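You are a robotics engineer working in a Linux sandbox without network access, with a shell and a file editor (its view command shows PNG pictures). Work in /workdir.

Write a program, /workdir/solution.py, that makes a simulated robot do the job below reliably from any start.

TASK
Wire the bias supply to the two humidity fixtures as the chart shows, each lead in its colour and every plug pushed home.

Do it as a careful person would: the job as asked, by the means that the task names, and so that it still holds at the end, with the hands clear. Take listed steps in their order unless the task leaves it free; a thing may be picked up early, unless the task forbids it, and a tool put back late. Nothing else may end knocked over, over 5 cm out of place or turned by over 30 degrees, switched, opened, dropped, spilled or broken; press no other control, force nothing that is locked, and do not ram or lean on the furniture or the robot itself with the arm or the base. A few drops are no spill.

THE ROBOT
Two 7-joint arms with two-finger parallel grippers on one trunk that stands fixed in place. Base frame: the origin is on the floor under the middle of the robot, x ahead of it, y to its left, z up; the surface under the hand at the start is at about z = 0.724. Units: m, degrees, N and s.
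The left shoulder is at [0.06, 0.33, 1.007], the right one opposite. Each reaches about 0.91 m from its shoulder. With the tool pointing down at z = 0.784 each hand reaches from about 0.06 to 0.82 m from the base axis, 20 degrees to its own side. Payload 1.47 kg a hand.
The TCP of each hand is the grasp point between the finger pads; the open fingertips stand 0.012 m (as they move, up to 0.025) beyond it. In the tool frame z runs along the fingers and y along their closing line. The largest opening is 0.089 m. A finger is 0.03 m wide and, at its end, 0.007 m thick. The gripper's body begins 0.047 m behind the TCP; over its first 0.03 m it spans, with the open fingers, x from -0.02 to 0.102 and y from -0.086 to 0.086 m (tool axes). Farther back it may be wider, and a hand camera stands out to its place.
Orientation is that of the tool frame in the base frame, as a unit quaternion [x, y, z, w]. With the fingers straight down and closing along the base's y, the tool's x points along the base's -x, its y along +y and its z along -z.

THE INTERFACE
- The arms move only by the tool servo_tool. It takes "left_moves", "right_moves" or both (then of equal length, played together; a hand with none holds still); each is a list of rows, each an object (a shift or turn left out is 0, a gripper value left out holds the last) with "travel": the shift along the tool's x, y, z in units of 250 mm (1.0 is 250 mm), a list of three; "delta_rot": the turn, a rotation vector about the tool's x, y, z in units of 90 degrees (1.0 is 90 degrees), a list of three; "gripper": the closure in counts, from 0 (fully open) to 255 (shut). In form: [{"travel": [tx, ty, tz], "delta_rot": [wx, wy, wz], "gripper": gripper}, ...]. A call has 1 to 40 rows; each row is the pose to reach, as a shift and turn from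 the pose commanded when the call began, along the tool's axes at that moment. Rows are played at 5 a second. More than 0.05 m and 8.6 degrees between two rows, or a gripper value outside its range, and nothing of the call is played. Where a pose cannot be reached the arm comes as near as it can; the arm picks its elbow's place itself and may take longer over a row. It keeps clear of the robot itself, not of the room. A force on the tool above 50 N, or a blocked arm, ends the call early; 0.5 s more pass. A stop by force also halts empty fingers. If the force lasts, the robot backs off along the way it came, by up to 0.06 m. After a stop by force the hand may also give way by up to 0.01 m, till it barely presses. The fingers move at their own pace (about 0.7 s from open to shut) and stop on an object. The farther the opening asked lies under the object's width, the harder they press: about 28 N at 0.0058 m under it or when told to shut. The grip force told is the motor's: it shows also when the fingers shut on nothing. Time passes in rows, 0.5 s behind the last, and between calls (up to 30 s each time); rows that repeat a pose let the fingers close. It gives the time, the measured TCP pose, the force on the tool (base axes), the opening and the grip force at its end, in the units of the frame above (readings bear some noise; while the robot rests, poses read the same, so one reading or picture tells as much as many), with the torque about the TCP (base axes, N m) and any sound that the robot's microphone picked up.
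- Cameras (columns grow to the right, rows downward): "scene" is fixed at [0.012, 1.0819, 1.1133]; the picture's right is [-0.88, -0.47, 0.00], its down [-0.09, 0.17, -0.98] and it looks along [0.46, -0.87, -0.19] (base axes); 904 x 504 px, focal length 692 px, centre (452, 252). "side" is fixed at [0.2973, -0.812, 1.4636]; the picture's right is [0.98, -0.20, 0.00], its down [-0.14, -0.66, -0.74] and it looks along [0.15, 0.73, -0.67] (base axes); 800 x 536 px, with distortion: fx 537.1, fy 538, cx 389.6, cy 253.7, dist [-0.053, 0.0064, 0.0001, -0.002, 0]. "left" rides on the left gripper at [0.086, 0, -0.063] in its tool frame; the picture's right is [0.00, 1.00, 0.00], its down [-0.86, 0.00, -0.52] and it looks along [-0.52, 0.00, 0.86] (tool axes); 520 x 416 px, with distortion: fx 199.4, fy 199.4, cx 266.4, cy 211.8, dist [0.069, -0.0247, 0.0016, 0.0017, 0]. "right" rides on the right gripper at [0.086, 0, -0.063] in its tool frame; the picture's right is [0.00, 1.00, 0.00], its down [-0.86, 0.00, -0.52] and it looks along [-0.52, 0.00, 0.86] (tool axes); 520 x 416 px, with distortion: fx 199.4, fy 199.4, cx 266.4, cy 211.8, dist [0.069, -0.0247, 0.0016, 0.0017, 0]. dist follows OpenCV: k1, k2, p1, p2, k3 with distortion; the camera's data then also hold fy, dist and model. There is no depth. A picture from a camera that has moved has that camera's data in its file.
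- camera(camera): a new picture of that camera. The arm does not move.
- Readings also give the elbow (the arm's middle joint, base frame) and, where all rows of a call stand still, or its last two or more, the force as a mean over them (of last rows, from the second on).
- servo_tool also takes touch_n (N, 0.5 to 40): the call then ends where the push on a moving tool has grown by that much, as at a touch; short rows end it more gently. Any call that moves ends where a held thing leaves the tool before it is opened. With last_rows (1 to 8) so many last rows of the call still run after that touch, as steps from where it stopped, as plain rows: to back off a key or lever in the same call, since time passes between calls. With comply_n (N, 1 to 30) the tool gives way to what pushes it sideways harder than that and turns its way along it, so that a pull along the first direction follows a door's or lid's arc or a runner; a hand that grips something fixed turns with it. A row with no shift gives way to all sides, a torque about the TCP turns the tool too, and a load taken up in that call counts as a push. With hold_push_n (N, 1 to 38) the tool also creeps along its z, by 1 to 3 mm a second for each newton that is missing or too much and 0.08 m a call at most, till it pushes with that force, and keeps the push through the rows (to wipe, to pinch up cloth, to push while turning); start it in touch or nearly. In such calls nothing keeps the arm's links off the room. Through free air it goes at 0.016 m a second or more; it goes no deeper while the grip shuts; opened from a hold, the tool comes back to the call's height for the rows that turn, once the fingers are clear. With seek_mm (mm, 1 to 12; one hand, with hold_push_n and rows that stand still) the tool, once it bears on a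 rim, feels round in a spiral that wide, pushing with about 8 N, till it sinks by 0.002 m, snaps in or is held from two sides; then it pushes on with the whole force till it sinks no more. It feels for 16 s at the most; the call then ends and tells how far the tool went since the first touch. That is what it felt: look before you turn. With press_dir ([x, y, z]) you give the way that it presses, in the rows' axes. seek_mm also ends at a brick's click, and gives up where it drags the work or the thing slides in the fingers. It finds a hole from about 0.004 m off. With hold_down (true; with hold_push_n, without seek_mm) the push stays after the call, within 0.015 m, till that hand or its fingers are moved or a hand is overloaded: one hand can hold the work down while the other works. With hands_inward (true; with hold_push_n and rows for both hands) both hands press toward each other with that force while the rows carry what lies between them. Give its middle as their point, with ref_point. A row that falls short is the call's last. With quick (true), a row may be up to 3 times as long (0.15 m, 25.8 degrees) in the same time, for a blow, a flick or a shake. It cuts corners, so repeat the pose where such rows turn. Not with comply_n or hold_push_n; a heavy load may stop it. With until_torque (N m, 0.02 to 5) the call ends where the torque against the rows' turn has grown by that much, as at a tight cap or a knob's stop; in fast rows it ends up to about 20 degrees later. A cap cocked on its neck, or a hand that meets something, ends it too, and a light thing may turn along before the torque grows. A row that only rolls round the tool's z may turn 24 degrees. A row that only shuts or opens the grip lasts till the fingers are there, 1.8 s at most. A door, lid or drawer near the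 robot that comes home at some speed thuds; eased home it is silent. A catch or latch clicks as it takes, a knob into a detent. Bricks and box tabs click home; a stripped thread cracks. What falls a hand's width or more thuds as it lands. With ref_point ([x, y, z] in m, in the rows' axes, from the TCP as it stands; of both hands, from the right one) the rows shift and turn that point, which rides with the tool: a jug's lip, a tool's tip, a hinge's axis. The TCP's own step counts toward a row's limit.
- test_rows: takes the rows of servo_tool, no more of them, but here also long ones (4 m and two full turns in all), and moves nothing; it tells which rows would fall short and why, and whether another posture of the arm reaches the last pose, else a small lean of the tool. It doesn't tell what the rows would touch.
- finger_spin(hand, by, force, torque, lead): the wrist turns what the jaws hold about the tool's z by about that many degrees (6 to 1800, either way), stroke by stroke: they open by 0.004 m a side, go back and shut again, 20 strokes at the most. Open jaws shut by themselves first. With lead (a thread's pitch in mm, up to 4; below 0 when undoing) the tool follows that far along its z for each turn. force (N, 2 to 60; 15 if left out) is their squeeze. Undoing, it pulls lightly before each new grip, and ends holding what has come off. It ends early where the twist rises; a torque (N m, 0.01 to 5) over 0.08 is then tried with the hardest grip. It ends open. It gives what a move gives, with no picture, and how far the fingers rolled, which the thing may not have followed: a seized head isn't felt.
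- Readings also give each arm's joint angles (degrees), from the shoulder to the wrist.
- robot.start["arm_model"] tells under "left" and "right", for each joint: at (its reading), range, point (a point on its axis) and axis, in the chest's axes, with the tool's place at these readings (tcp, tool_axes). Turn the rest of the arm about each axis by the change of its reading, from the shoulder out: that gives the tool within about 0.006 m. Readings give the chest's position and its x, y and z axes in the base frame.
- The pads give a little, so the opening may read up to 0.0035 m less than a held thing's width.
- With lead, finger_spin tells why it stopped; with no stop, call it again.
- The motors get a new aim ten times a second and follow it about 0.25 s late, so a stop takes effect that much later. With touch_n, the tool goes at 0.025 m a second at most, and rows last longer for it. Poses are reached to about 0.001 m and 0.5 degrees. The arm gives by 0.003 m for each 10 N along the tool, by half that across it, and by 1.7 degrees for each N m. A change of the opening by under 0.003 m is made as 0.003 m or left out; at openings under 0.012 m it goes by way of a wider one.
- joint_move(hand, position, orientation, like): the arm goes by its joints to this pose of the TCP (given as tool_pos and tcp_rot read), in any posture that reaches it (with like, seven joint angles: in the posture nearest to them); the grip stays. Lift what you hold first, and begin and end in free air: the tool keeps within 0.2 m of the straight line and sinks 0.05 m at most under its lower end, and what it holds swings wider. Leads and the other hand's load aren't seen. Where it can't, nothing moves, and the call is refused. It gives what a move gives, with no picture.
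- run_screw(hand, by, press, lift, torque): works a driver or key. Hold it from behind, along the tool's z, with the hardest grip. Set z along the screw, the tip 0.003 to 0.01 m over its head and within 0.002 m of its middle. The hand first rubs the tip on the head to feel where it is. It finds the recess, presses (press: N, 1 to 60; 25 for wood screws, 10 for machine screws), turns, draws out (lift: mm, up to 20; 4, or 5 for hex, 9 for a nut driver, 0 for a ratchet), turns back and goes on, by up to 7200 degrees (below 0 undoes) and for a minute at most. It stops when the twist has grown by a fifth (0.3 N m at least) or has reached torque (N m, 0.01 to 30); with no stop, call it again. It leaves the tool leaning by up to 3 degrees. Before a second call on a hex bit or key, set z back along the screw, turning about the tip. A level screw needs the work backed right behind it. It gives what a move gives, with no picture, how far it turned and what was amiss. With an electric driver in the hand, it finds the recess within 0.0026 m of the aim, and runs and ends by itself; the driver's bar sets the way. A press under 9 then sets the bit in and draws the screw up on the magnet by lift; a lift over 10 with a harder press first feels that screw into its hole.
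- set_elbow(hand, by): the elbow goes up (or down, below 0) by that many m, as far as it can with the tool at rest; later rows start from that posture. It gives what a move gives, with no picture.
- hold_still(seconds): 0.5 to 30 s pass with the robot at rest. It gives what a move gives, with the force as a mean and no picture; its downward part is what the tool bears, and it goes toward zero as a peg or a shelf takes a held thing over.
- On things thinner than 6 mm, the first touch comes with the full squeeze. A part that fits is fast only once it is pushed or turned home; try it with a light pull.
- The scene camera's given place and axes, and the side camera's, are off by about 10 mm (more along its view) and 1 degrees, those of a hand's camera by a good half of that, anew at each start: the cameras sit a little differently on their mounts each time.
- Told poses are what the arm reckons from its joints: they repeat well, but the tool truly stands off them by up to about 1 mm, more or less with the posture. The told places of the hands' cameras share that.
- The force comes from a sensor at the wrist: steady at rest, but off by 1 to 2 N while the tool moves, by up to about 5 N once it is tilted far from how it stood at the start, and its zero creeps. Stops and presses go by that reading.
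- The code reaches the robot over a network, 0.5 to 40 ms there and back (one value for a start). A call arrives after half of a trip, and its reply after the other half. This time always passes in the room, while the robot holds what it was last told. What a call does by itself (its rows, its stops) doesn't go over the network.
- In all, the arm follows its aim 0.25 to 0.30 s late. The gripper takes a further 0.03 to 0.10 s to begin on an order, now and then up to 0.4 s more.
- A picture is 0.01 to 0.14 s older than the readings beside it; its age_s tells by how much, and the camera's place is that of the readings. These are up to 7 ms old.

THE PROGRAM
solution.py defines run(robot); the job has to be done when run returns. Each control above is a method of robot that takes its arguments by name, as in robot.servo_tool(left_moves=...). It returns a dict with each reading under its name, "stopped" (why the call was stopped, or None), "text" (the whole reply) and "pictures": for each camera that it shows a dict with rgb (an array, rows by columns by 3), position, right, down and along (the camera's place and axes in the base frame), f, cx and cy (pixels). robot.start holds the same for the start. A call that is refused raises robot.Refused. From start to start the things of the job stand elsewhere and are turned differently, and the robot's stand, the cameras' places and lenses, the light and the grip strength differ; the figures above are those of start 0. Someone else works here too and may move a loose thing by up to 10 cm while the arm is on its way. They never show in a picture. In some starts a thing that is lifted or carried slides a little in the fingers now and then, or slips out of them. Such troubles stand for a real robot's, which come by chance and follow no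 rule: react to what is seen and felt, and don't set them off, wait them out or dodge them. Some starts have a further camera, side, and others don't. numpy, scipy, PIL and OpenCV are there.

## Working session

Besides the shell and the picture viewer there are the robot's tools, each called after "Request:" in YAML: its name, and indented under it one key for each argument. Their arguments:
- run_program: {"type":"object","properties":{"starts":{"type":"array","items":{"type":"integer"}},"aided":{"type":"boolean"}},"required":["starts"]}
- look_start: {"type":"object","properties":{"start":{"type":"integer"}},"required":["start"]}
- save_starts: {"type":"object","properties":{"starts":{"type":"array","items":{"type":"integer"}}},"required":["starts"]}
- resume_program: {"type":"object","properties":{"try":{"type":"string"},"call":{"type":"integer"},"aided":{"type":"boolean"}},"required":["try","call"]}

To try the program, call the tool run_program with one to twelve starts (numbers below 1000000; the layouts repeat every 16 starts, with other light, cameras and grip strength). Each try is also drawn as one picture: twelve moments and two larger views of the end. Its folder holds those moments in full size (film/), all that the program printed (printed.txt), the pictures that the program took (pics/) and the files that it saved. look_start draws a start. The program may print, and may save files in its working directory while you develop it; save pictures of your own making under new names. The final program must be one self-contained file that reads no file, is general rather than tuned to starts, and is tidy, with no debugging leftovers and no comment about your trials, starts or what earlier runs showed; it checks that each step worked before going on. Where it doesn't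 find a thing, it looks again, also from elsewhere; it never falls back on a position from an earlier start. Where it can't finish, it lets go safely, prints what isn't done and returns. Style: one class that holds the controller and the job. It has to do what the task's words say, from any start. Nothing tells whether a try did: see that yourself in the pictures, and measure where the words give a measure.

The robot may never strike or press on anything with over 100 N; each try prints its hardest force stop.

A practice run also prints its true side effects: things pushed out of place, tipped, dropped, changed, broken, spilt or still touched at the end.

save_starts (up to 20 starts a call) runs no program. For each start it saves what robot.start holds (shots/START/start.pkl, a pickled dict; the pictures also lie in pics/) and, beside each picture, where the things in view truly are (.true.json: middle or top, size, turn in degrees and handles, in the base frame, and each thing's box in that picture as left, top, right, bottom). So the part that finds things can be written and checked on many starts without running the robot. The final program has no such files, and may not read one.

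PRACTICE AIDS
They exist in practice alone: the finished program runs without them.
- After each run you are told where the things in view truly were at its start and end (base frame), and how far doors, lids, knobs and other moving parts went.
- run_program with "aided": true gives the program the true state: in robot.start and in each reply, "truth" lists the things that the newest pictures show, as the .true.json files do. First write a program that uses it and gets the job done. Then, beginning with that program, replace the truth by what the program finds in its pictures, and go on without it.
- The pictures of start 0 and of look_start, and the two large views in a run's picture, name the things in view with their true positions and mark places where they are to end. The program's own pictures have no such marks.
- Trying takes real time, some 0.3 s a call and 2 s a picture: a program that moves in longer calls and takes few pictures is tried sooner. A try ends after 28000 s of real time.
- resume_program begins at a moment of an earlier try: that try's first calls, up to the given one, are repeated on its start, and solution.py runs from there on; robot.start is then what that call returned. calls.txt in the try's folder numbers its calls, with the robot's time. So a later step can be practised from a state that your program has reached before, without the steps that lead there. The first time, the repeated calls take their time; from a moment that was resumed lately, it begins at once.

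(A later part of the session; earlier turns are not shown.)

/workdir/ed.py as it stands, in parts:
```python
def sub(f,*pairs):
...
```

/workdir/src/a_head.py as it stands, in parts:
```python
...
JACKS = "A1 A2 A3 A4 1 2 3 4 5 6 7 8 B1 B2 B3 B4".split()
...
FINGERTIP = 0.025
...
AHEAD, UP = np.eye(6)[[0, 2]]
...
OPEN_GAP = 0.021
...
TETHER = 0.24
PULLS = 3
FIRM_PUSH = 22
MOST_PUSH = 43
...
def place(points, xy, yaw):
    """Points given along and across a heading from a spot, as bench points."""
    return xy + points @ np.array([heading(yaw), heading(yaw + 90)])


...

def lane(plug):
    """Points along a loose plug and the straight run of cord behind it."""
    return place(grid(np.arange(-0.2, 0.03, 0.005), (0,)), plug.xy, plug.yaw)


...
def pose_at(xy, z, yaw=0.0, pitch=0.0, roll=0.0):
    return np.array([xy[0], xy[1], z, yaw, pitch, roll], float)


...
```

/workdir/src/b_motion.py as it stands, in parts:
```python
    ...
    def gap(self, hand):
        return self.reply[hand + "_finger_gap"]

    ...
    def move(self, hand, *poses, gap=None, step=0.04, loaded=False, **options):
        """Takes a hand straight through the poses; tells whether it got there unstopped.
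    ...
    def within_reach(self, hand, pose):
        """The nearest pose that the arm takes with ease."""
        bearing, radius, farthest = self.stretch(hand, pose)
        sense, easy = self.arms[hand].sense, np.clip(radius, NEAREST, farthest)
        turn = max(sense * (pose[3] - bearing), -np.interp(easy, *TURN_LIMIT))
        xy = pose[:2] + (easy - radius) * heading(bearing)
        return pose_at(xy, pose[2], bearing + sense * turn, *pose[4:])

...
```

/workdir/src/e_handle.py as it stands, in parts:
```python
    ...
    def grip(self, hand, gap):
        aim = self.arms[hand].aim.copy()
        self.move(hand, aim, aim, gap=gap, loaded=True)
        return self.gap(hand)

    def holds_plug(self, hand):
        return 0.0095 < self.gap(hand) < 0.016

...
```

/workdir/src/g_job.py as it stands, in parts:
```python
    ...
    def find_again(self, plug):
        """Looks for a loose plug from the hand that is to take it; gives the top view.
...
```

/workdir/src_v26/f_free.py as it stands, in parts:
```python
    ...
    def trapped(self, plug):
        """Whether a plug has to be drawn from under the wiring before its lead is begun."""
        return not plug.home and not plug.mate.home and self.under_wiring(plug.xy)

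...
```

```bash
cd /workdir && sed -n 830,1240p solution.py
```

```text
            jammed = depth < before + 0.0006 and load > (22 if depth < 0.007 else MOST_PUSH - 4)
            slipped = depth > PIN_LENGTH + 0.002 or not self.holds_plug(hand)
            if jammed or slipped or nudges == 8 or self.reply["stopped"]:
                break
            self.nudge(hand, idle)
        self.move(hand, mouth + depth * AHEAD, mouth - STANDOFF * AHEAD, step=0.01)
        return outcome

    def tip_rise(self, view, tip):
        """How many mm above a point the brass tip of the held plug shows; 0 where it doesn't."""
        z, y = np.mgrid[-10:22:0.5, -4:4.5:0.5]
        pixels = self.project(view, tip + 0.001 * np.dstack([0 * y, y, z + TIP_ROUNDING]))
        rgb = cv2.remap(view.rgb, np.float32(pixels), None, cv2.INTER_LINEAR) + 10
        yellow = cv2.blur(np.log(rgb[..., :2].min(2) / rgb[..., 2]), (5, 3)).max(1)
        yellow -= np.median(yellow[-16:])
        beyond = np.flatnonzero((np.maximum.accumulate(yellow) > 0.2) & (yellow < 0.15))
        return z[beyond[0], 0] if len(beyond) else 0.0

    def insert(self, hand, plug, grasp):
        """Pushes a plug home from above its jack; `grasp` is the hold on it at bench level.

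        A plug may sit tilted in the fingers, so the aim goes by where its tip is seen.
        """
        jack = np.r_[self.arms[hand].jacks[plug.jack, :2], JACK_Z]
        overhang = PIN_TIP + np.linalg.norm(plug.xy - grasp[:2])

        def at_mouth(rise, aside=0, up=0, tilt=0):
            tilt = np.clip(tilt + np.interp(rise, *TILT_FOR_RISE), -4 - grasp[4], 10)
            tip = (overhang, -0.001 * aside * SIDE[hand], PLUG_Z - grasp[2] + 0.001 * (rise - up))
            tip = Rotation.from_euler("y", -tilt, degrees=True).apply(tip)
            return np.r_[jack - tip, 0, grasp[4] + tilt, 0]

        rise = 0.0
        if not self.move(hand, at_mouth(rise) - STANDOFF * AHEAD + 0.008 * UP, **self.pace(plug)):
            return False
        for aside, up, tilt in INSERT_TRIES:
            mouth = at_mouth(rise, aside, up, tilt)
            if not self.holds_plug(hand) or not self.move(hand, mouth - STANDOFF * AHEAD):
                return False
            tip = jack + [-STANDOFF, 0.001 * aside * SIDE[hand], 0.001 * up]
            off = self.tip_rise(self.look(hand), tip)
            if not -2.5 < off < 3.5:
                rise += off
                mouth = at_mouth(rise, aside, up, tilt)
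                if not self.move(hand, mouth - STANDOFF * AHEAD, touch_n=5):
                    return False
            outcome = self.push(hand, mouth)
            if outcome == "home":
                plug.home, plug.xy, plug.yaw = True, jack[:2] - [PIN_TIP - PIN_LENGTH, 0], 0.0
            if outcome != "missed":
                break
        return plug.home

    @staticmethod
    def pace(plug):
        """Options for carrying a plug: a lead that may be caught is carried by feel."""
        return {"step": 0.025, "touch_n": 5} if plug.wary else {"step": 0.025}

    def connect(self, hand, plug, grasp, back_out):
        """Carries a gripped plug to its jack and pushes it home, or else lays it down again.

        An arm that can't get to the jack with this hold lays the plug out for a new one.
        """
        direct = self.jack_margin(hand, self.arms[hand].sense, grasp[4], plug) > -3
        goal = (-0.046, JACK_Y[plug.jack]) if direct else self.free_spot(plug, 0.11)
        start = grasp + pose_at(-back_out * heading(grasp[3]), 0.008)
        way = self.arch(hand, plug, start, pose_at(goal, 0, pitch=grasp[4]))
        if not self.move(hand, start, *way, **self.pace(plug)) and self.reply["stopped"]:
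            plug.wary, plug.failures = True, plug.failures + 1
            self.put_down(hand, plug, grasp)
        elif not direct or not self.insert(hand, plug, grasp):
            self.put_aside(hand, plug, grasp)

    def grip_at_jack(self, plug, back=0.0):
        """Closes a hand on a wired plug; gives the hand, and the hold as at bench level or None."""
        hand, lean = self.hand_for(plug)
        plug.xy = self.arms[hand].jacks[plug.jack, :2] - [PIN_TIP - PIN_LENGTH, 0]
        grasp = grasp_at(plug.xy, 0.0, lean) + 0.002 * UP - back * AHEAD
        if self.lower_on(hand, grasp + (JACK_Z - PLUG_Z) * UP, 0.0):
            self.grip(hand, 0.0)
        if self.holds_plug(hand):
            return hand, grasp
        self.grip(hand, OPEN_GAP)
        return hand, None

    def press_home(self, plug):
        """Feels for a plug at its jack and presses it in again; tells whether it got hold."""
        for back in (0.01, 0.002):
            hand, grasp = self.grip_at_jack(plug, back)
            if grasp is not None:
                self.bottom_out(hand, self.arms[hand].aim, self.force(hand), FIRM_PUSH + 8)
                return True
        return False

    # ------------------------------------------------------------------ freeing a plug

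    def under_wiring(self, xy, margin=0.0):
        """Whether a spot lies within the bow of a wired lead, or less than `margin` before it."""
        return any(plug.home and plug.mate.home and in_bow(plug, xy + [margin, 0])
                   for plug in self.plugs[::2])

    def trapped(self, plug):
        """Whether a plug has to be drawn from under the wiring before its lead is begun."""
        return not plug.home and not plug.mate.home and self.under_wiring(plug.xy)

    def holds_on(self, top, clutter, plug, cord):
        """Places to take a cord, with their costs; a hold far back brings the mate along."""
        best = 0.125 if self.trapped(plug.mate) else 0.012
        for k in range(1, len(cord) - 2):
            xy, yaw = cord[k, :2], wrap(cord[k - 1:k + 3, 2].mean())
            if on_bench(xy - [0.035, 0.02]):
                cost = (0.4 * abs(k * CORD_STEP - best) + 0.3 * max(0.0, xy[0] + 0.17)
                        + 0.08 * self.under_wiring(xy)
                        + 0.002 * self.crowding(top, clutter, xy, yaw)
                        + 0.002 * self.crowding(top, clutter, xy, yaw, across=12)
                        + 0.06 * sum(np.linalg.norm(xy - spot) < 0.025 for spot in plug.holds))
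                yield cost, xy, yaw

    def shifts_for(self, top, clutter, plug):
        """Ways to draw a plug into the open, with their costs."""
        for yaw, way in grid(range(-180, 180, 12), np.arange(0.03, 0.21, 0.015)):
            shift = way * heading(plug.yaw + yaw)
            xy = plug.xy + shift
            if -0.245 < xy[0] < -0.11 and -0.39 < xy[1] < 0.43:
                path = np.linspace(plug.xy, xy, 12)[3:]
                cost = (0.4 * way + 0.15 * self.under_wiring(xy, 0.025)
                        + 0.0003 * self.crowding(top, clutter, xy, plug.yaw, (-35, 25), 26)
                        + 0.0005 * self.crowding(top, clutter, xy, plug.yaw, (-30, 20), 13)
                        + 0.05 * sum(cdist(path, [other.xy]).min() < 0.02
                                     for other in self.others(plug))
                        + 0.05 * (not self.can_reach(plug, xy)))
                if self.trapped(plug.mate):
                    cost += 0.06 * self.under_wiring(plug.mate.xy + 0.85 * shift, 0.015)
                yield cost, shift

    def plan_pull(self, top, clutter, plug, cord):
        """Chooses where to take a plug's cord, with which hand, and which way to draw it."""
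        options, best = [], None
        for (cost, xy, yaw), (more, shift) in product(self.holds_on(top, clutter, plug, cord),
                                                      self.shifts_for(top, clutter, plug)):
            length = np.linalg.norm(xy - plug.xy)
            straight = (xy - plug.xy) @ shift / np.linalg.norm(shift)
            strain = np.linalg.norm(xy + shift - plug.mate.xy) + length - 0.03 - CORD_LENGTH
            if straight > -0.2 * length and xy[0] + shift[0] > -0.39:
                brink = length > 0.07 and plug.mate.xy[0] + shift[0] < -0.29
                cost += more + 1.5 * (length - straight) + 2 * max(strain, 0) + 0.1 * brink
                options.append((cost, xy, yaw, shift))
        for cost, xy, yaw, shift in sorted(options, key=lambda option: option[0])[:600]:
            for (hand, sense), flip in product(STANCES, (0, -180, 180)):
                arm = self.arms[hand]
                total = cost + 0.02 * arm.resting + 0.04 * (sense != arm.sense) + 0.05 * (flip != 0)
                poses = [pose_at(spot, FINGERTIP, yaw + flip) for spot in (xy, xy + shift)]
                if (best is None or total < best.cost) and all(
                        self.hand_fits(pose[:2], pose[3])
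                        and self.reach_margin(hand, sense, pose, 12) > 0 for pose in poses):
                    best = SimpleNamespace(cost=total, hand=hand, sense=sense, hold=poses[0],
                                           shift=shift)
        return best

    def pull(self, plug, plan):
        """Draws a plug into the open by its cord, gently enough to leave the wiring in place."""
        hand, arm, xy = plan.hand, self.arms[plan.hand], plan.hold[:2]
        self.take_hand(hand, plan.sense)
        plug.holds.append(xy)
        yaw = self.within_reach(hand, plan.hold)[3]
        if not self.lower_on(hand, pose_at(xy, FINGERTIP, yaw), -0.002):
            return
        on_boot = np.linalg.norm(xy - plug.xy) < 0.045
        if 0.001 < self.grip(hand, 0.0) < (0.013 if on_boot else 0.0058):
            end = self.within_reach(hand, pose_at(xy + plan.shift, FINGERTIP + 0.018, yaw))
            self.move(hand, arm.aim + 0.008 * UP)
            if not self.move(hand, pose_at(xy + 0.1 * plan.shift, end[2], yaw), end, touch_n=4):
                back = xy - arm.aim[:2]
                self.move(hand, arm.aim + pose_at(0.03 * back / max(np.linalg.norm(back), 0.03), 0))
            moved = arm.aim[:2] - xy
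            if self.trapped(plug.mate):
                plug.mate.xy = plug.mate.xy + 0.7 * moved
            plug.xy = plug.xy + moved
        self.grip(hand, OPEN_GAP)

    def hoist(self, plug):
        """Unplugs a lead's wired end, lifts the lead clear and lays its loose end in the open.

        The second time, it also draws the lead away, in case that is hooked round another.
        """
        hand, grasp = self.grip_at_jack(plug)
        if grasp is None:
            return
        self.move(hand, self.arms[hand].aim - 0.03 * AHEAD, step=0.006)
        plug.home = not self.heard("pop")
        if plug.home:
            self.grip(hand, OPEN_GAP)
            return

        def above(x, y, z):
            return self.within_reach(hand, pose_at((x, y), z, pitch=grasp[4]))

        spot, y = self.free_spot(plug.mate, 0.18), plug.xy[1]
        way = [above(-0.09, y, CARRY_Z), above(spot[0] + 0.07, spot[1], HOIST_Z)]
        if plug.mate.hoists > 1:
            away = plug.mate.xy[1] + 0.25 * np.sign(plug.mate.jack - plug.jack)
            way.insert(1, above(-0.27, np.clip(away, -0.24, 0.24), HOIST_Z - 0.02))
        free = self.move(hand, *way, touch_n=5)
        plug.wary = plug.mate.wary = not free
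        if free:
            plug.mate.xy = spot
        if self.holds_plug(hand):
            self.move(hand, above(-0.13, y, 0.22 if free else CARRY_Z), above(-0.05, y, CARRY_Z),
                      **{**self.pace(plug), "step": 0.015})
        if not self.holds_plug(hand) or not self.insert(hand, plug, grasp):
            self.put_aside(hand, plug, grasp)

    # ------------------------------------------------------------------ the job

    def jack_margin(self, hand, sense, lean, plug):
        pose = pose_at((-0.02, JACK_Y[plug.jack]), FINGERTIP + JACK_Z, pitch=lean)
        return self.reach_margin(hand, sense, pose)

    def can_reach(self, plug, xy):
        """Whether one hold could take a plug from a spot to its jack."""
        return any(self.jack_margin(*stance, lean, plug) > 0
                   and self.reach_margin(*stance, grasp_at(xy, plug.yaw, lean)) > 0
                   for lean, stance in product(LEANS, STANCES))

    def choose_hand(self, plug):
        """The hand, elbow sense and lean that best reach a plug and then its jack."""
        def merit(choice):
            hand, sense, lean = choice
            arm = self.arms[hand]
            at_plug = self.reach_margin(hand, sense, grasp_at(plug.xy, plug.yaw, lean))
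            at_jack = self.jack_margin(hand, sense, lean, plug)
            return (100 * min(at_plug, 0) + 20 * np.clip(at_jack, -4, 0) - 2 * lean
                    + 1.5 * np.clip(min(at_plug, at_jack), 0, 8) + 6 * (sense == SIDE[hand])
                    + 4 * (sense == arm.sense) + 3 * (not arm.resting))

        return max(((*stance, lean) for stance, lean in product(STANCES, LEANS)), key=merit)

    def hand_for(self, plug):
        """Readies the best hand for a plug; gives that hand and its lean."""
        hand, sense, lean = self.choose_hand(plug)
        self.take_hand(hand, sense)
        return hand, lean

    def find_again(self, plug):
        """Looks for a loose plug from the hand that is to take it; gives the top view.

        A trapped plug is looked at from farther back, to see its cord beyond the wiring.
        """
        spot = x, y = plug.xy
        search = [(0.0, y), (-0.22, y), (-0.1, y + 0.16), (-0.1, y - 0.16), (x, y + 0.04)]
        for _ in range(len(search) + 3):
            hand, _ = self.hand_for(plug)
            top = self.observe(hand, (spot[0] - 0.04 * self.trapped(plug), spot[1]))
            if not plug.in_view and search:
                spot = search.pop(0)
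            elif plug.in_view and (np.linalg.norm(plug.xy - spot) > 0.06
                                   or self.choose_hand(plug)[0] != hand):
                spot = plug.xy
            else:
                break
        return top

    def advance(self, top, plug):
        """Takes the next step with a loose plug: frees it, or takes it and plugs it in."""
        mate, hold = plug.mate, plug.xy - HOLD * heading(plug.yaw)
        hand, sense, lean = self.choose_hand(plug)
        cord = self.trace_cord(top, plug)
        clutter = self.clutter(top, plug, cord)
        upon, between, beside = (self.crowding(top, clutter, hold, plug.yaw, across=width)
                                 for width in (3, 12, 20))
        blocked = (not plug.in_view or not self.hand_fits(hold, plug.yaw)
                   or self.reach_margin(hand, sense, grasp_at(plug.xy, plug.yaw, lean)) < -3)
        hindered = blocked or between > 8 or beside > 150 or plug.balked or self.trapped(plug)
        tangled = not plug.in_view or plug.failures > 2 or beside > 600 and len(plug.holds) > 1
        can_hoist = mate.home and plug.hoists < 2
        plug.balked = False
        if hindered and len(plug.holds) < PULLS + plug.failures and not (tangled and can_hoist):
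            plan = self.plan_pull(top, clutter, plug, cord)
            if plan:
                self.pull(plug, plan)
                return
        if can_hoist and (blocked or upon > 8 or tangled):
            plug.holds, plug.failures, plug.hoists = [], 0, plug.hoists + 1
            self.hoist(mate)
            return
        plug.failures += 1
        if blocked or upon > 8 and not mate.home and plug.failures < 3:
            return
        self.take_hand(hand, sense)
        grasp = self.pick(hand, plug, lean, beside > 8)
        if grasp is None:
            plug.balked = beside > 8 or plug.failures > 1
            return
        covered = self.crowding(top, clutter, plug.xy, plug.yaw, (0, 30), 9) > 8
        if between > 8 or covered or self.under_wiring(plug.xy, 0.02) or self.trapped(mate):
            plug.wary = mate.wary = True
        self.connect(hand, plug, grasp, 0.03 * covered)
        if plug.home:
            mate.holds, mate.failures = [], 0

    def next_end(self, lead):
        """The end of a lead to see to next; wired first, it shouldn't cover or drag the other."""
        def cost(end):
            x, y = end.mate.xy
            spread = (JACK_Y[end.jack] - y) * np.sign(end.mate.jack - end.jack)
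            awkward = abs(spread - 0.08) if spread > 0.08 or x < -0.15 else 1 - spread
            urgent = self.trapped(end) and len(end.holds) < PULLS
            return end.failures, -1 - end.xy[0] if urgent else awkward

        return min((end for end in lead if not end.home), key=cost, default=None)

    def wire_lead(self, lead):
        for plug in lead:
            plug.holds, plug.failures, plug.hoists, plug.balked = [], 0, 0, False
        for _ in range(30):
            plug = self.next_end(lead)
            if plug is None or plug.failures > 4:
                return
            top = self.find_again(plug)
            if self.next_end(lead) is not plug:
                plug = plug.mate
                top = self.find_again(plug)
            self.advance(top, plug)

    def hindrance(self, lead):
        """How much wiring a lead now would upset the others.

        Its bow would cover their plugs; and of two leads that overlap, the right one lies on top.
        """
        def side(plug):
            return plug.xy[1] + plug.mate.xy[1]

        lanes = np.vstack([lane(plug) for plug in lead])
        return sum(in_bow(lead[0], other.xy) * (0.6 if self.under_wiring(other.xy) else 1)
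                   + 10 * (side(other) < side(lead[0]) and cdist(lanes, lane(other)).min() < 0.012)
                   for other in self.others(lead[0]))

    def seated(self, top, plug):
        """Whether a plug shows at its jack, with the rear of its body where it should be."""
        along = np.arange(-0.036, -0.014, 0.00025)
        spots = plug.xy + grid(along, 0.001 * np.arange(-7, 8)).reshape(-1, len(along), 2)
        width = self.sample(top, top.cover[plug.colour], spots).sum(0)
        rear = along[ndimage.gaussian_filter1d(width, 6, order=1).argmax()]
        parallax = 0.007 * (plug.xy[0] - top.eye[0]) / top.eye[2]
        return self.filled(top, plug) > 0.25 and abs(rear + parallax - BODY_REAR) < 0.0013

    def inspect(self):
        """Looks along the panels and sees to any plug that doesn't look home."""
        doubtful = []
        for hand in sorted(SIDE, key=lambda name: self.arms[name].resting):
            self.take_hand(hand, SIDE[hand])
            for y in SIDE[hand] * np.array([0.072, 0.265]):
                self.approach(hand, self.within_reach(hand, pose_at((-0.02, y), VIEW_Z, pitch=5)))
                top = self.top_view(self.look(hand), JACK_Z)
                doubtful += [(plug, self.filled(top, plug)) for plug in self.plugs if plug.home
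                             and abs(plug.xy[1] - y) < 0.07 and not self.seated(top, plug)]
        for plug, shown in doubtful:
            plug.home = self.press_home(plug) or shown > 0.9

    def let_go(self):
        """Lays down whatever the hands hold and takes them clear."""
        for hand, arm in self.arms.items():
            if 0.001 < self.gap(hand) < 0.016:
                spot = pose_at((min(arm.aim[0], -0.1), arm.aim[1]), arm.aim[2], arm.aim[3])
                self.move(hand, spot, pose_at(spot, FINGERTIP + 0.005, spot[3]), touch_n=5)
                self.grip(hand, OPEN_GAP)
            if arm.sense:
                self.park(hand)

    def attempt(self, step, *details):
        """Runs a step of the job; where the robot refuses a move, lets go and gives None."""
        try:
            return step(*details)
        except self.robot.Refused as refusal:
            print(f"A move was refused: {refusal}")
        with suppress(self.robot.Refused):
            self.let_go()
        return None

    def prepare(self):
        """Finds the jacks with both hands and then the plugs; tells whether all were found."""
        for hand in SIDE:
            self.rest(hand, SIDE[hand])
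        for hand in SIDE:
            if self.arms[hand].jacks is None and not self.calibrate(hand):
                return False
        return self.survey()

    def wire(self):
        """Does the job; gives a list of what is not done."""
        if not any(self.attempt(self.prepare) for _ in range(2)):
            return ["all of the wiring, as the jacks or the plugs were not found"]
        for _ in range(3):
            leads = [(plug, plug.mate) for plug in self.plugs[::2]]
            while leads:
                first = np.argmin([self.hindrance(lead) for lead in leads])
                self.attempt(self.wire_lead, leads.pop(first))
            self.attempt(self.inspect)
            if all(plug.home for plug in self.plugs):
                break
        return [f"the {plug.colour} plug for jack {JACKS[plug.jack]}"
                for plug in self.plugs if not plug.home]

    def run(self):
        for item in self.wire():
            print(f"Not done: {item}.")
        self.attempt(self.let_go)


def run(robot):
    BiasWiring(robot).run()
```

```bash
cd /workdir && cat > seq.py <<'EOF'
import sys, glob, os
import numpy as np
from PIL import Image, ImageDraw
d, lo, hi, out = sys.argv[1], int(sys.argv[2]), int(sys.argv[3]), sys.argv[4]
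pics = sorted(glob.glob(d + '/pics/*.png'), key=lambda p: int(os.path.basename(p).split('_')[0]))
pics = [p for p in pics if lo <= int(os.path.basename(p).split('_')[0]) < hi and ('left' in p or 'right' in p)]
print(len(pics))
W, H, C = 240, 192, 8
sheet = Image.new('RGB', (W*C, H*((len(pics)+C-1)//C)))
for k, p in enumerate(pics):
    im = Image.open(p).convert('RGB').rotate(180).crop((70, 70, 450, 374)).resize((W, H), Image.LANCZOS)
    ImageDraw.Draw(im).text((2, 2), os.path.basename(p)[:-4], fill=(0, 255, 0))
    sheet.paste(im, (W*(k % C), H*(k//C)))
sheet.save(out)
EOF
python seq.py runs/028_start60068 380 740 seq_a.png; python seq.py runs/028_start60068 740 1200 seq_b.png
```

```text
50
59
```

View /workdir/seq_a.png

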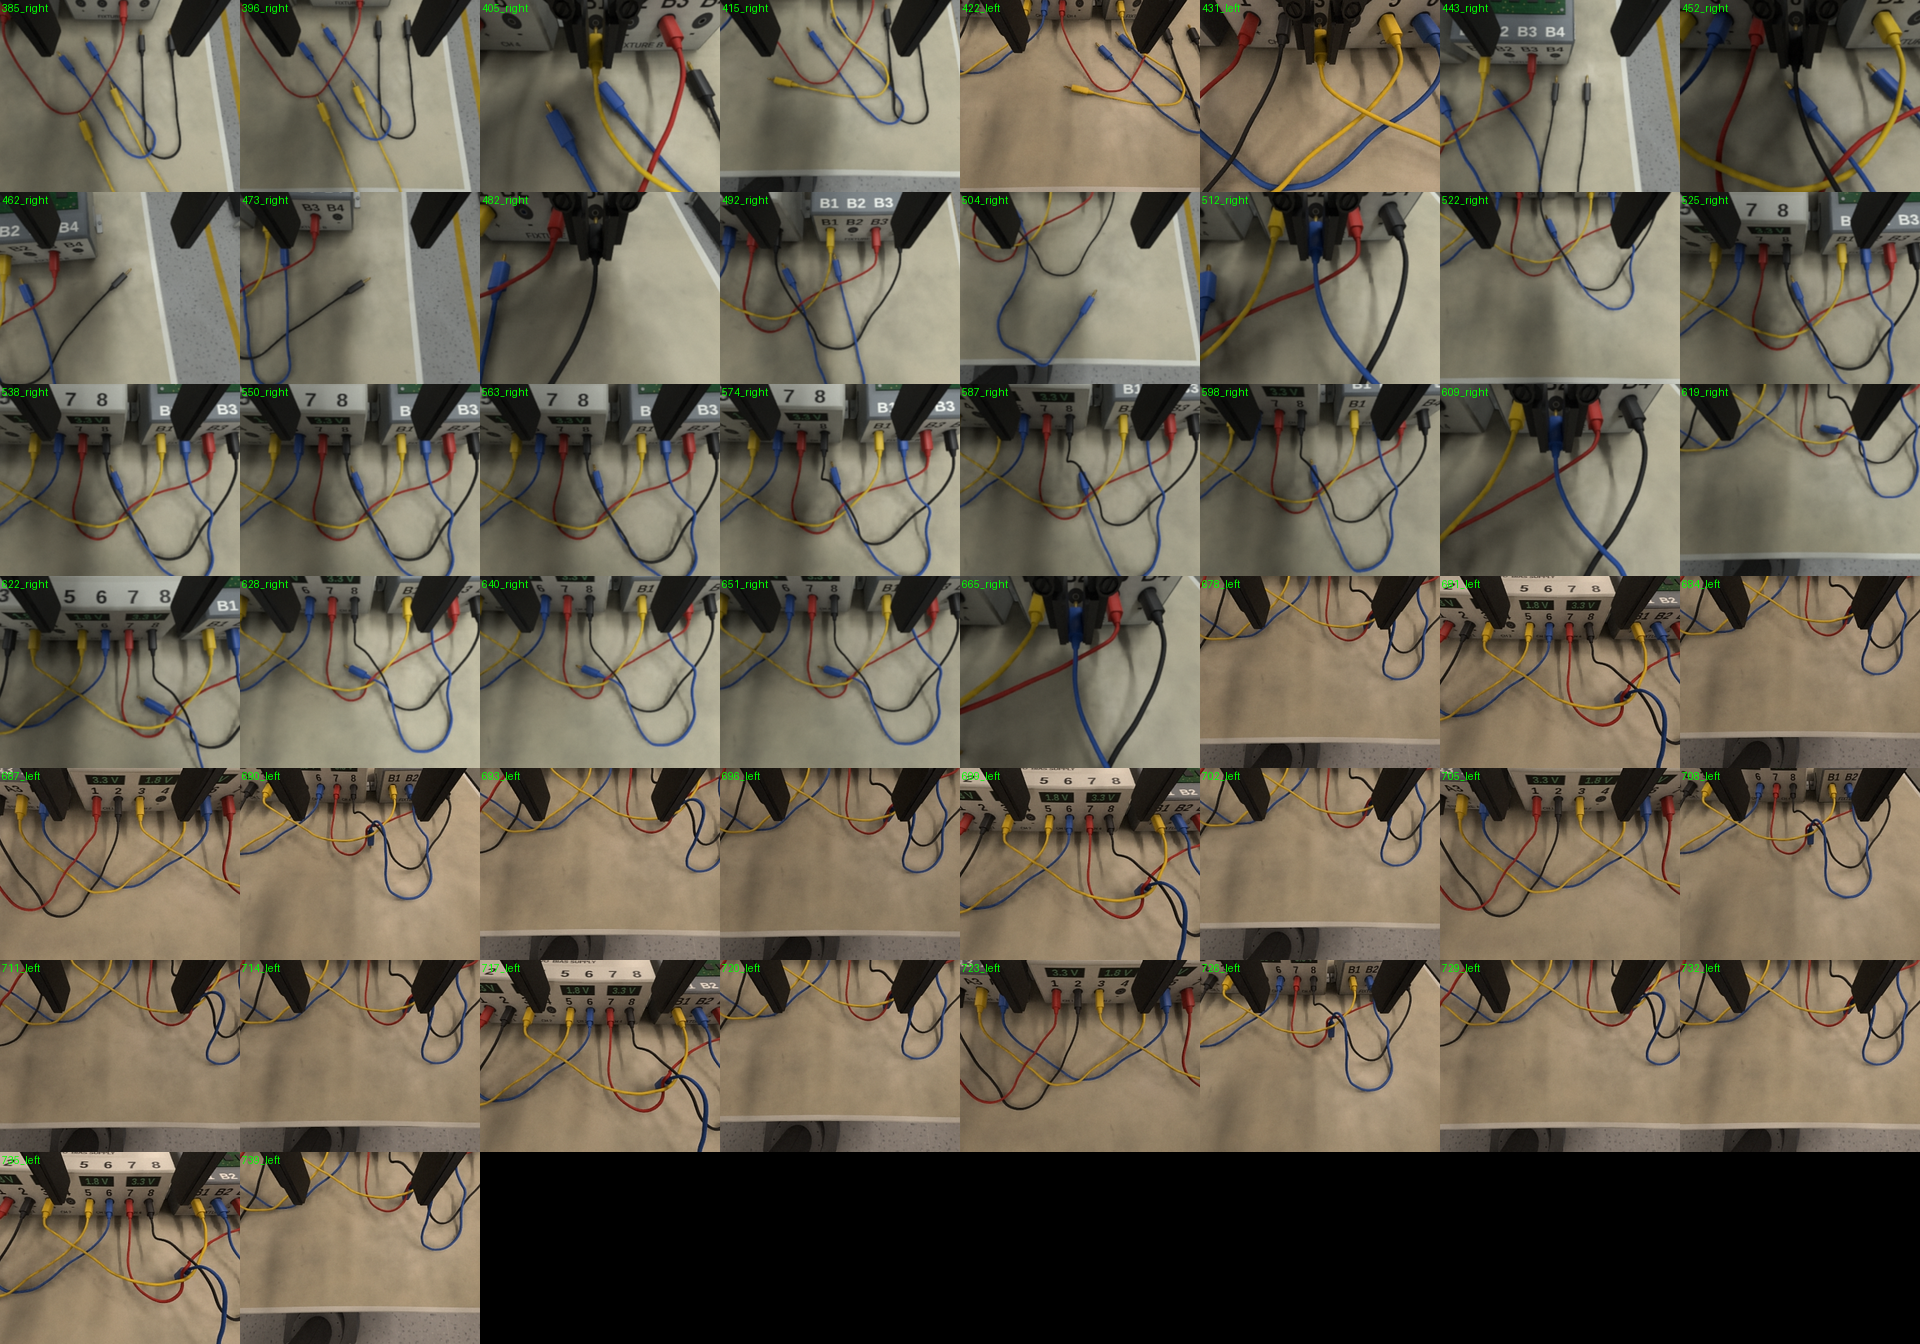

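View /workdir/seq_b.png

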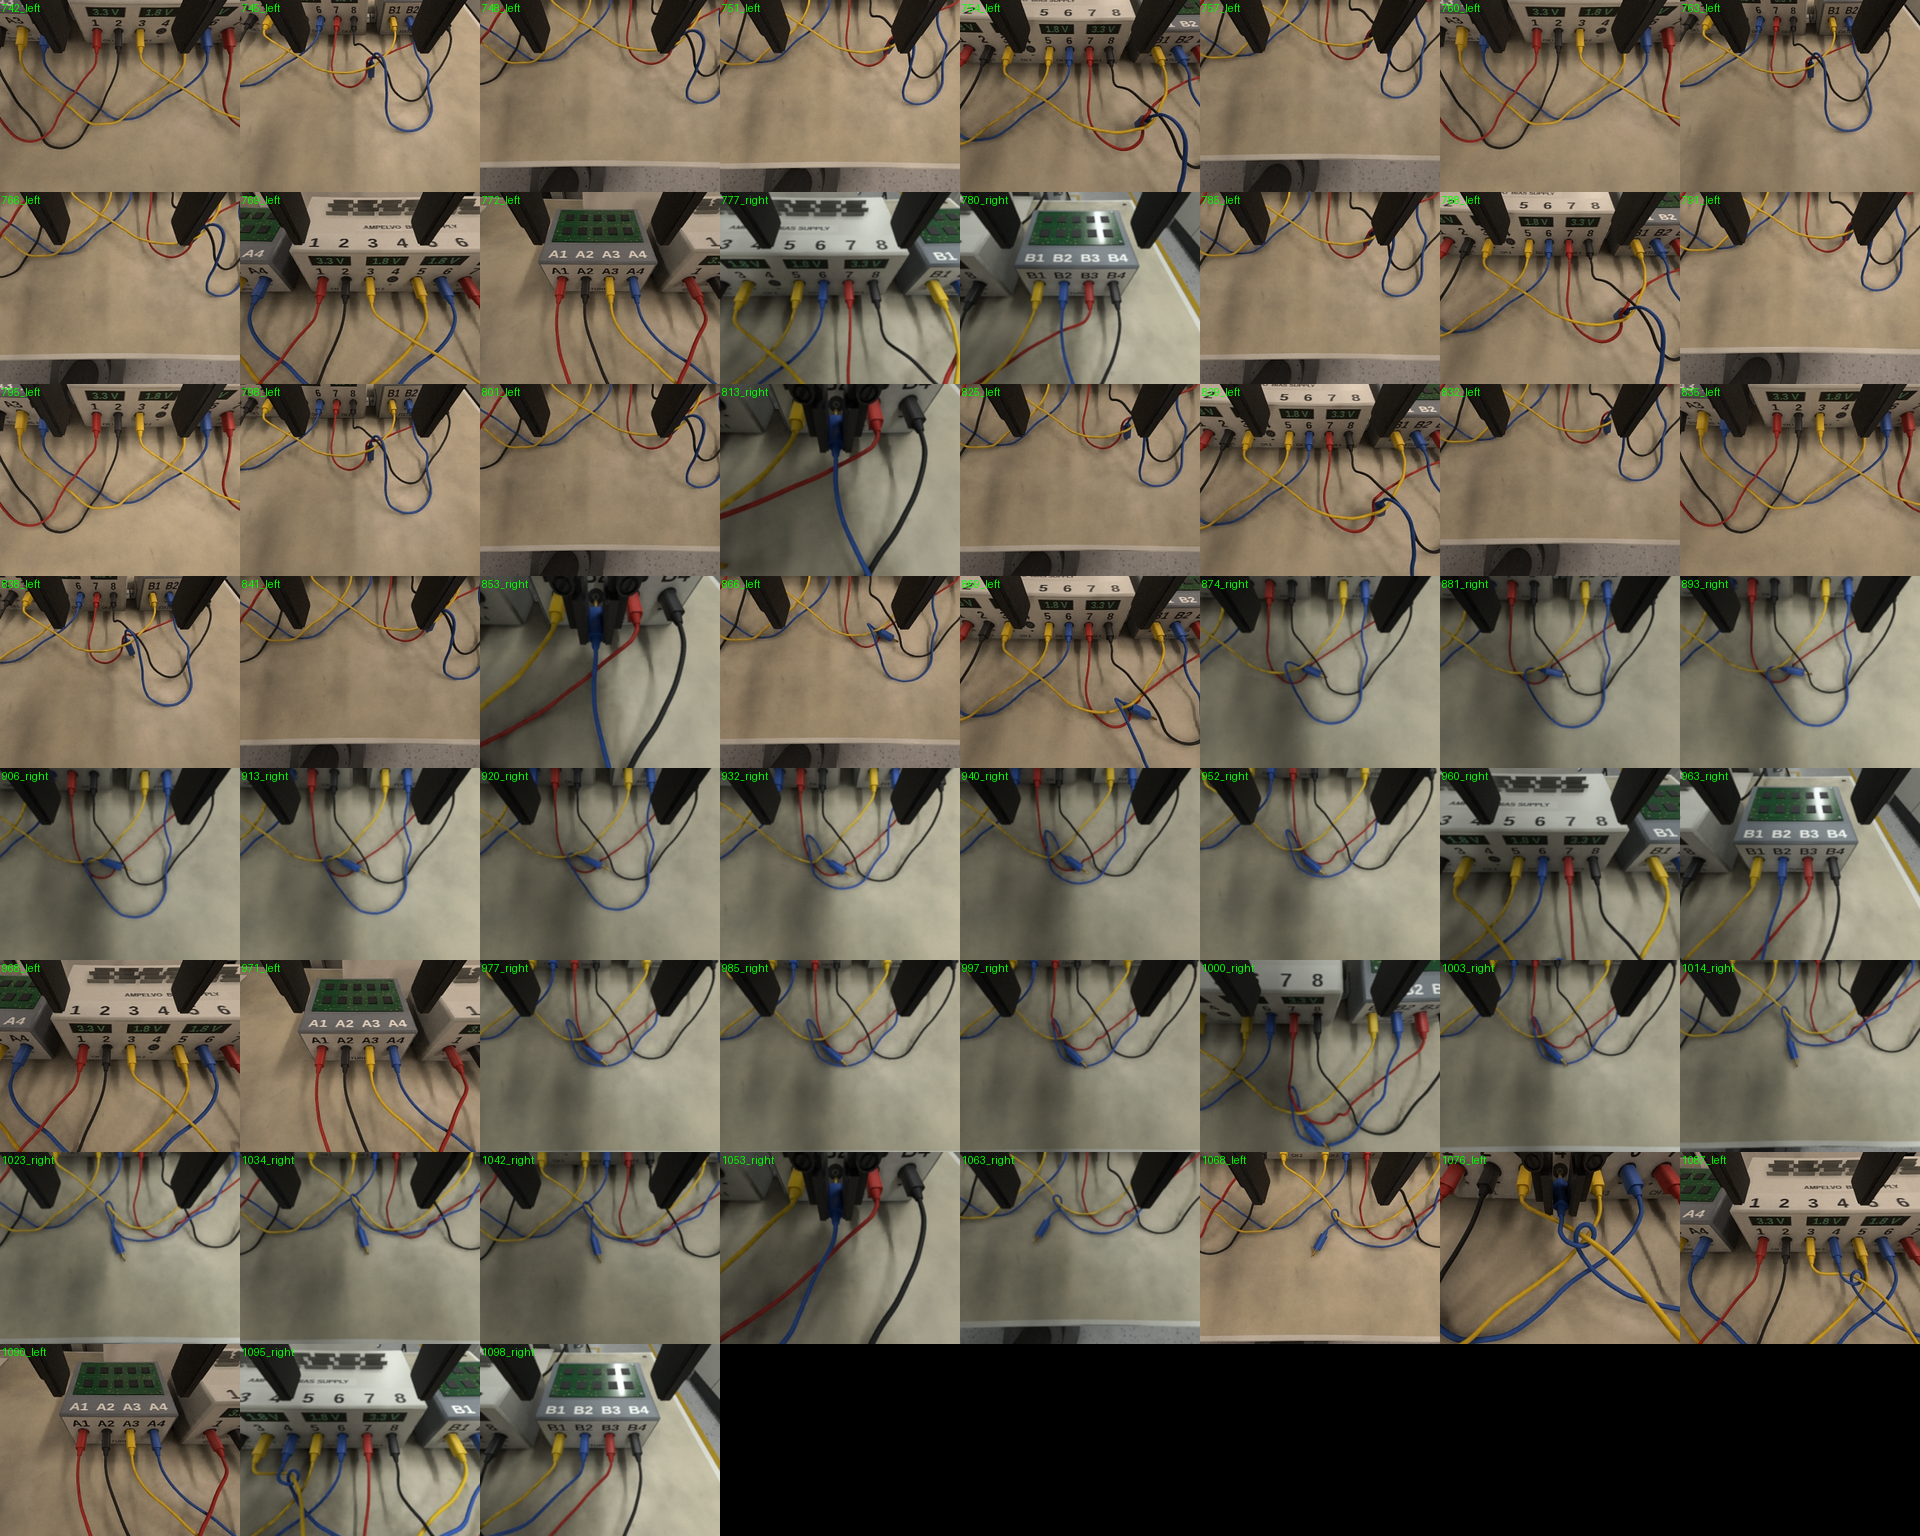

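```bash
cd /workdir && cp -r src src_v28 && cat final.sh ed.py && python - <<'EOF'
from ed import sub
sub('f_free', ('''        on_boot = np.linalg.norm(xy - plug.xy) < 0.045
        if 0.001 < self.grip(hand, 0.0) < (0.013 if on_boot else 0.0058):
            end = self.within_reach(hand, pose_at(xy + plan.shift, FINGERTIP + 0.018, yaw))
            self.move(hand, arm.aim + 0.008 * UP)
            if not self.move(hand, pose_at(xy + 0.1 * plan.shift, end[2], yaw), end, touch_n=4):
                back = xy - arm.aim[:2]
                self.move(hand, arm.aim + pose_at(0.03 * back / max(np.linalg.norm(back), 0.03), 0))
            moved = arm.aim[:2] - xy
            if self.trapped(plug.mate):
                plug.mate.xy = plug.mate.xy + 0.7 * moved
            plug.xy = plug.xy + moved
        self.grip(hand, OPEN_GAP)
''', '''        on_boot = np.linalg.norm(xy - plug.xy) < 0.045
        if not 0.001 < self.grip(hand, 0.0) < (0.013 if on_boot else 0.0058):
            self.grip(hand, OPEN_GAP)
            return
        end = self.within_reach(hand, pose_at(xy + plan.shift, FINGERTIP + 0.018, yaw))
        self.move(hand, arm.aim + 0.008 * UP)
        if not self.move(hand, pose_at(xy + 0.1 * plan.shift, end[2], yaw), end, touch_n=4):
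            back = xy - arm.aim[:2]
            self.move(hand, arm.aim + pose_at(0.03 * back / max(np.linalg.norm(back), 0.03), 0))
        self.grip(hand, OPEN_GAP)
        moved = arm.aim[:2] - xy
        plug.xy = plug.xy + moved
        if self.trapped(plug.mate):
            plug.mate.xy = plug.mate.xy + 0.7 * moved
            self.find_again(plug.mate)
'''))
sub('f_free', ('''        """Draws a plug into the open by its cord, gently enough to leave the wiring in place."""
''', '''        """Draws a plug into the open by its cord, gently enough to leave the wiring in place.

        A trapped mate may come along or stay behind, so it is looked for afterwards.
        """
'''))
sub('e_handle', ('''        arm = self.arms[hand]
        if self.gap(hand) > 0.002:
''', '''        arm = self.arms[hand]
        if not self.holds_plug(hand):
            print(f"Lost the grip on {name_of(plug)}.")
        if self.gap(hand) > 0.002:
'''))
sub('g_job', ('''        for _ in range(3):
            leads =''', '''        for _ in range(ROUNDS):
            leads ='''), ('''        return [f"the {plug.colour} plug for jack {JACKS[plug.jack]}"
                for plug in self.plugs if not plug.home]
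''', '''        return [name_of(plug) for plug in self.plugs if not plug.home]
'''))
sub('a_head', ('PULLS = 3\n', '# How often the unfinished leads are gone through, and a covered plug is drawn by its cord.\nROUNDS = 5\nPULLS = 3\n# The push that seats a plug, and the hardest that is tried.\n'),
 ('''def lane(plug):''', '''def name_of(plug):
    return f"the {plug.colour} plug for jack {JACKS[plug.jack]}"


def lane(plug):'''))
EOF
tail -c 200 src/c_calib.py | cat -A | tail -4; head -3 src/d_plugs.py | cat -A
```

```text
cd /workdir; { cat src/[a-z]_*.py; printf '\n\ndef run(robot):\n    BiasWiring(robot).run()\n'; } > solution.py; python -m py_compile solution.py
def sub(f,*pairs):
    f='/workdir/src/'+f+'.py'; s=open(f).read()
    for a,b in pairs:
        if isinstance(a,tuple):
            i=s.index(a[0]); j=s.index(a[1],i) if a[1] else len(s); s=s[:i]+b+s[j:]
        else:
            assert s.count(a)==1,(f,a,s.count(a)); s=s.replace(a,b)
    open(f,'w').write(s)
            if self.adjust(hand, views):$
                return True$
        return False$
$
$
    # ------------------------------------------------------------------ finding the plugs$
$
```

```bash
cd /workdir && python - <<'EOF'
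s=open('src/c_calib.py').read().rstrip('\n')+'\n'; open('src/c_calib.py','w').write(s)
EOF
sh build.sh && timeout 500 python mock.py 0.2 014_100 2>&1 | tail -5; sh final.sh && cp solution.py final_v29.py && diff final_v28.py solution.py; awk 'length>100' solution.py | wc -l; python -m pyflakes solution.py 2>&1 | head
```

```text
blu>6 bla>2* red>B3 blu>B2** yel>5* red>A1 bla>8 yel>3* bla>8* bla>A2 red>A1 blu>4 014_100 12
85a86,87
> # How often the unfinished leads are gone through, and a covered plug is drawn by its cord.
> ROUNDS = 5
86a89
> # The push that seats a plug, and the hardest that is tried.
125a129,132
> def name_of(plug):
>     return f"the {plug.colour} plug for jack {JACKS[plug.jack]}"
> 
> 
486d492
< 
783a790,791
>         if not self.holds_plug(hand):
>             print(f"Lost the grip on {name_of(plug)}.")
990c998,1001
<         """Draws a plug into the open by its cord, gently enough to leave the wiring in place."""
---
>         """Draws a plug into the open by its cord, gently enough to leave the wiring in place.
> 
>         A trapped mate may come along or stay behind, so it is looked for afterwards.
>         """
998,1007c1009,1016
<         if 0.001 < self.grip(hand, 0.0) < (0.013 if on_boot else 0.0058):
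<             end = self.within_reach(hand, pose_at(xy + plan.shift, FINGERTIP + 0.018, yaw))
<             self.move(hand, arm.aim + 0.008 * UP)
<             if not self.move(hand, pose_at(xy + 0.1 * plan.shift, end[2], yaw), end, touch_n=4):
<                 back = xy - arm.aim[:2]
<                 self.move(hand, arm.aim + pose_at(0.03 * back / max(np.linalg.norm(back), 0.03), 0))
<             moved = arm.aim[:2] - xy
<             if self.trapped(plug.mate):
<                 plug.mate.xy = plug.mate.xy + 0.7 * moved
<             plug.xy = plug.xy + moved
---
>         if not 0.001 < self.grip(hand, 0.0) < (0.013 if on_boot else 0.0058):
>             self.grip(hand, OPEN_GAP)
>             return
>         end = self.within_reach(hand, pose_at(xy + plan.shift, FINGERTIP + 0.018, yaw))
>         self.move(hand, arm.aim + 0.008 * UP)
>         if not self.move(hand, pose_at(xy + 0.1 * plan.shift, end[2], yaw), end, touch_n=4):
>             back = xy - arm.aim[:2]
>             self.move(hand, arm.aim + pose_at(0.03 * back / max(np.linalg.norm(back), 0.03), 0))
1008a1018,1022
>         moved = arm.aim[:2] - xy
>         plug.xy = plug.xy + moved
>         if self.trapped(plug.mate):
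>             plug.mate.xy = plug.mate.xy + 0.7 * moved
>             self.find_again(plug.mate)
1222c1236
<         for _ in range(3):
---
>         for _ in range(ROUNDS):
1230,1231c1244
<         return [f"the {plug.colour} plug for jack {JACKS[plug.jack]}"
<                 for plug in self.plugs if not plug.home]
---
>         return [name_of(plug) for plug in self.plugs if not plug.home]
0
python3.13: No module named pyflakes
```

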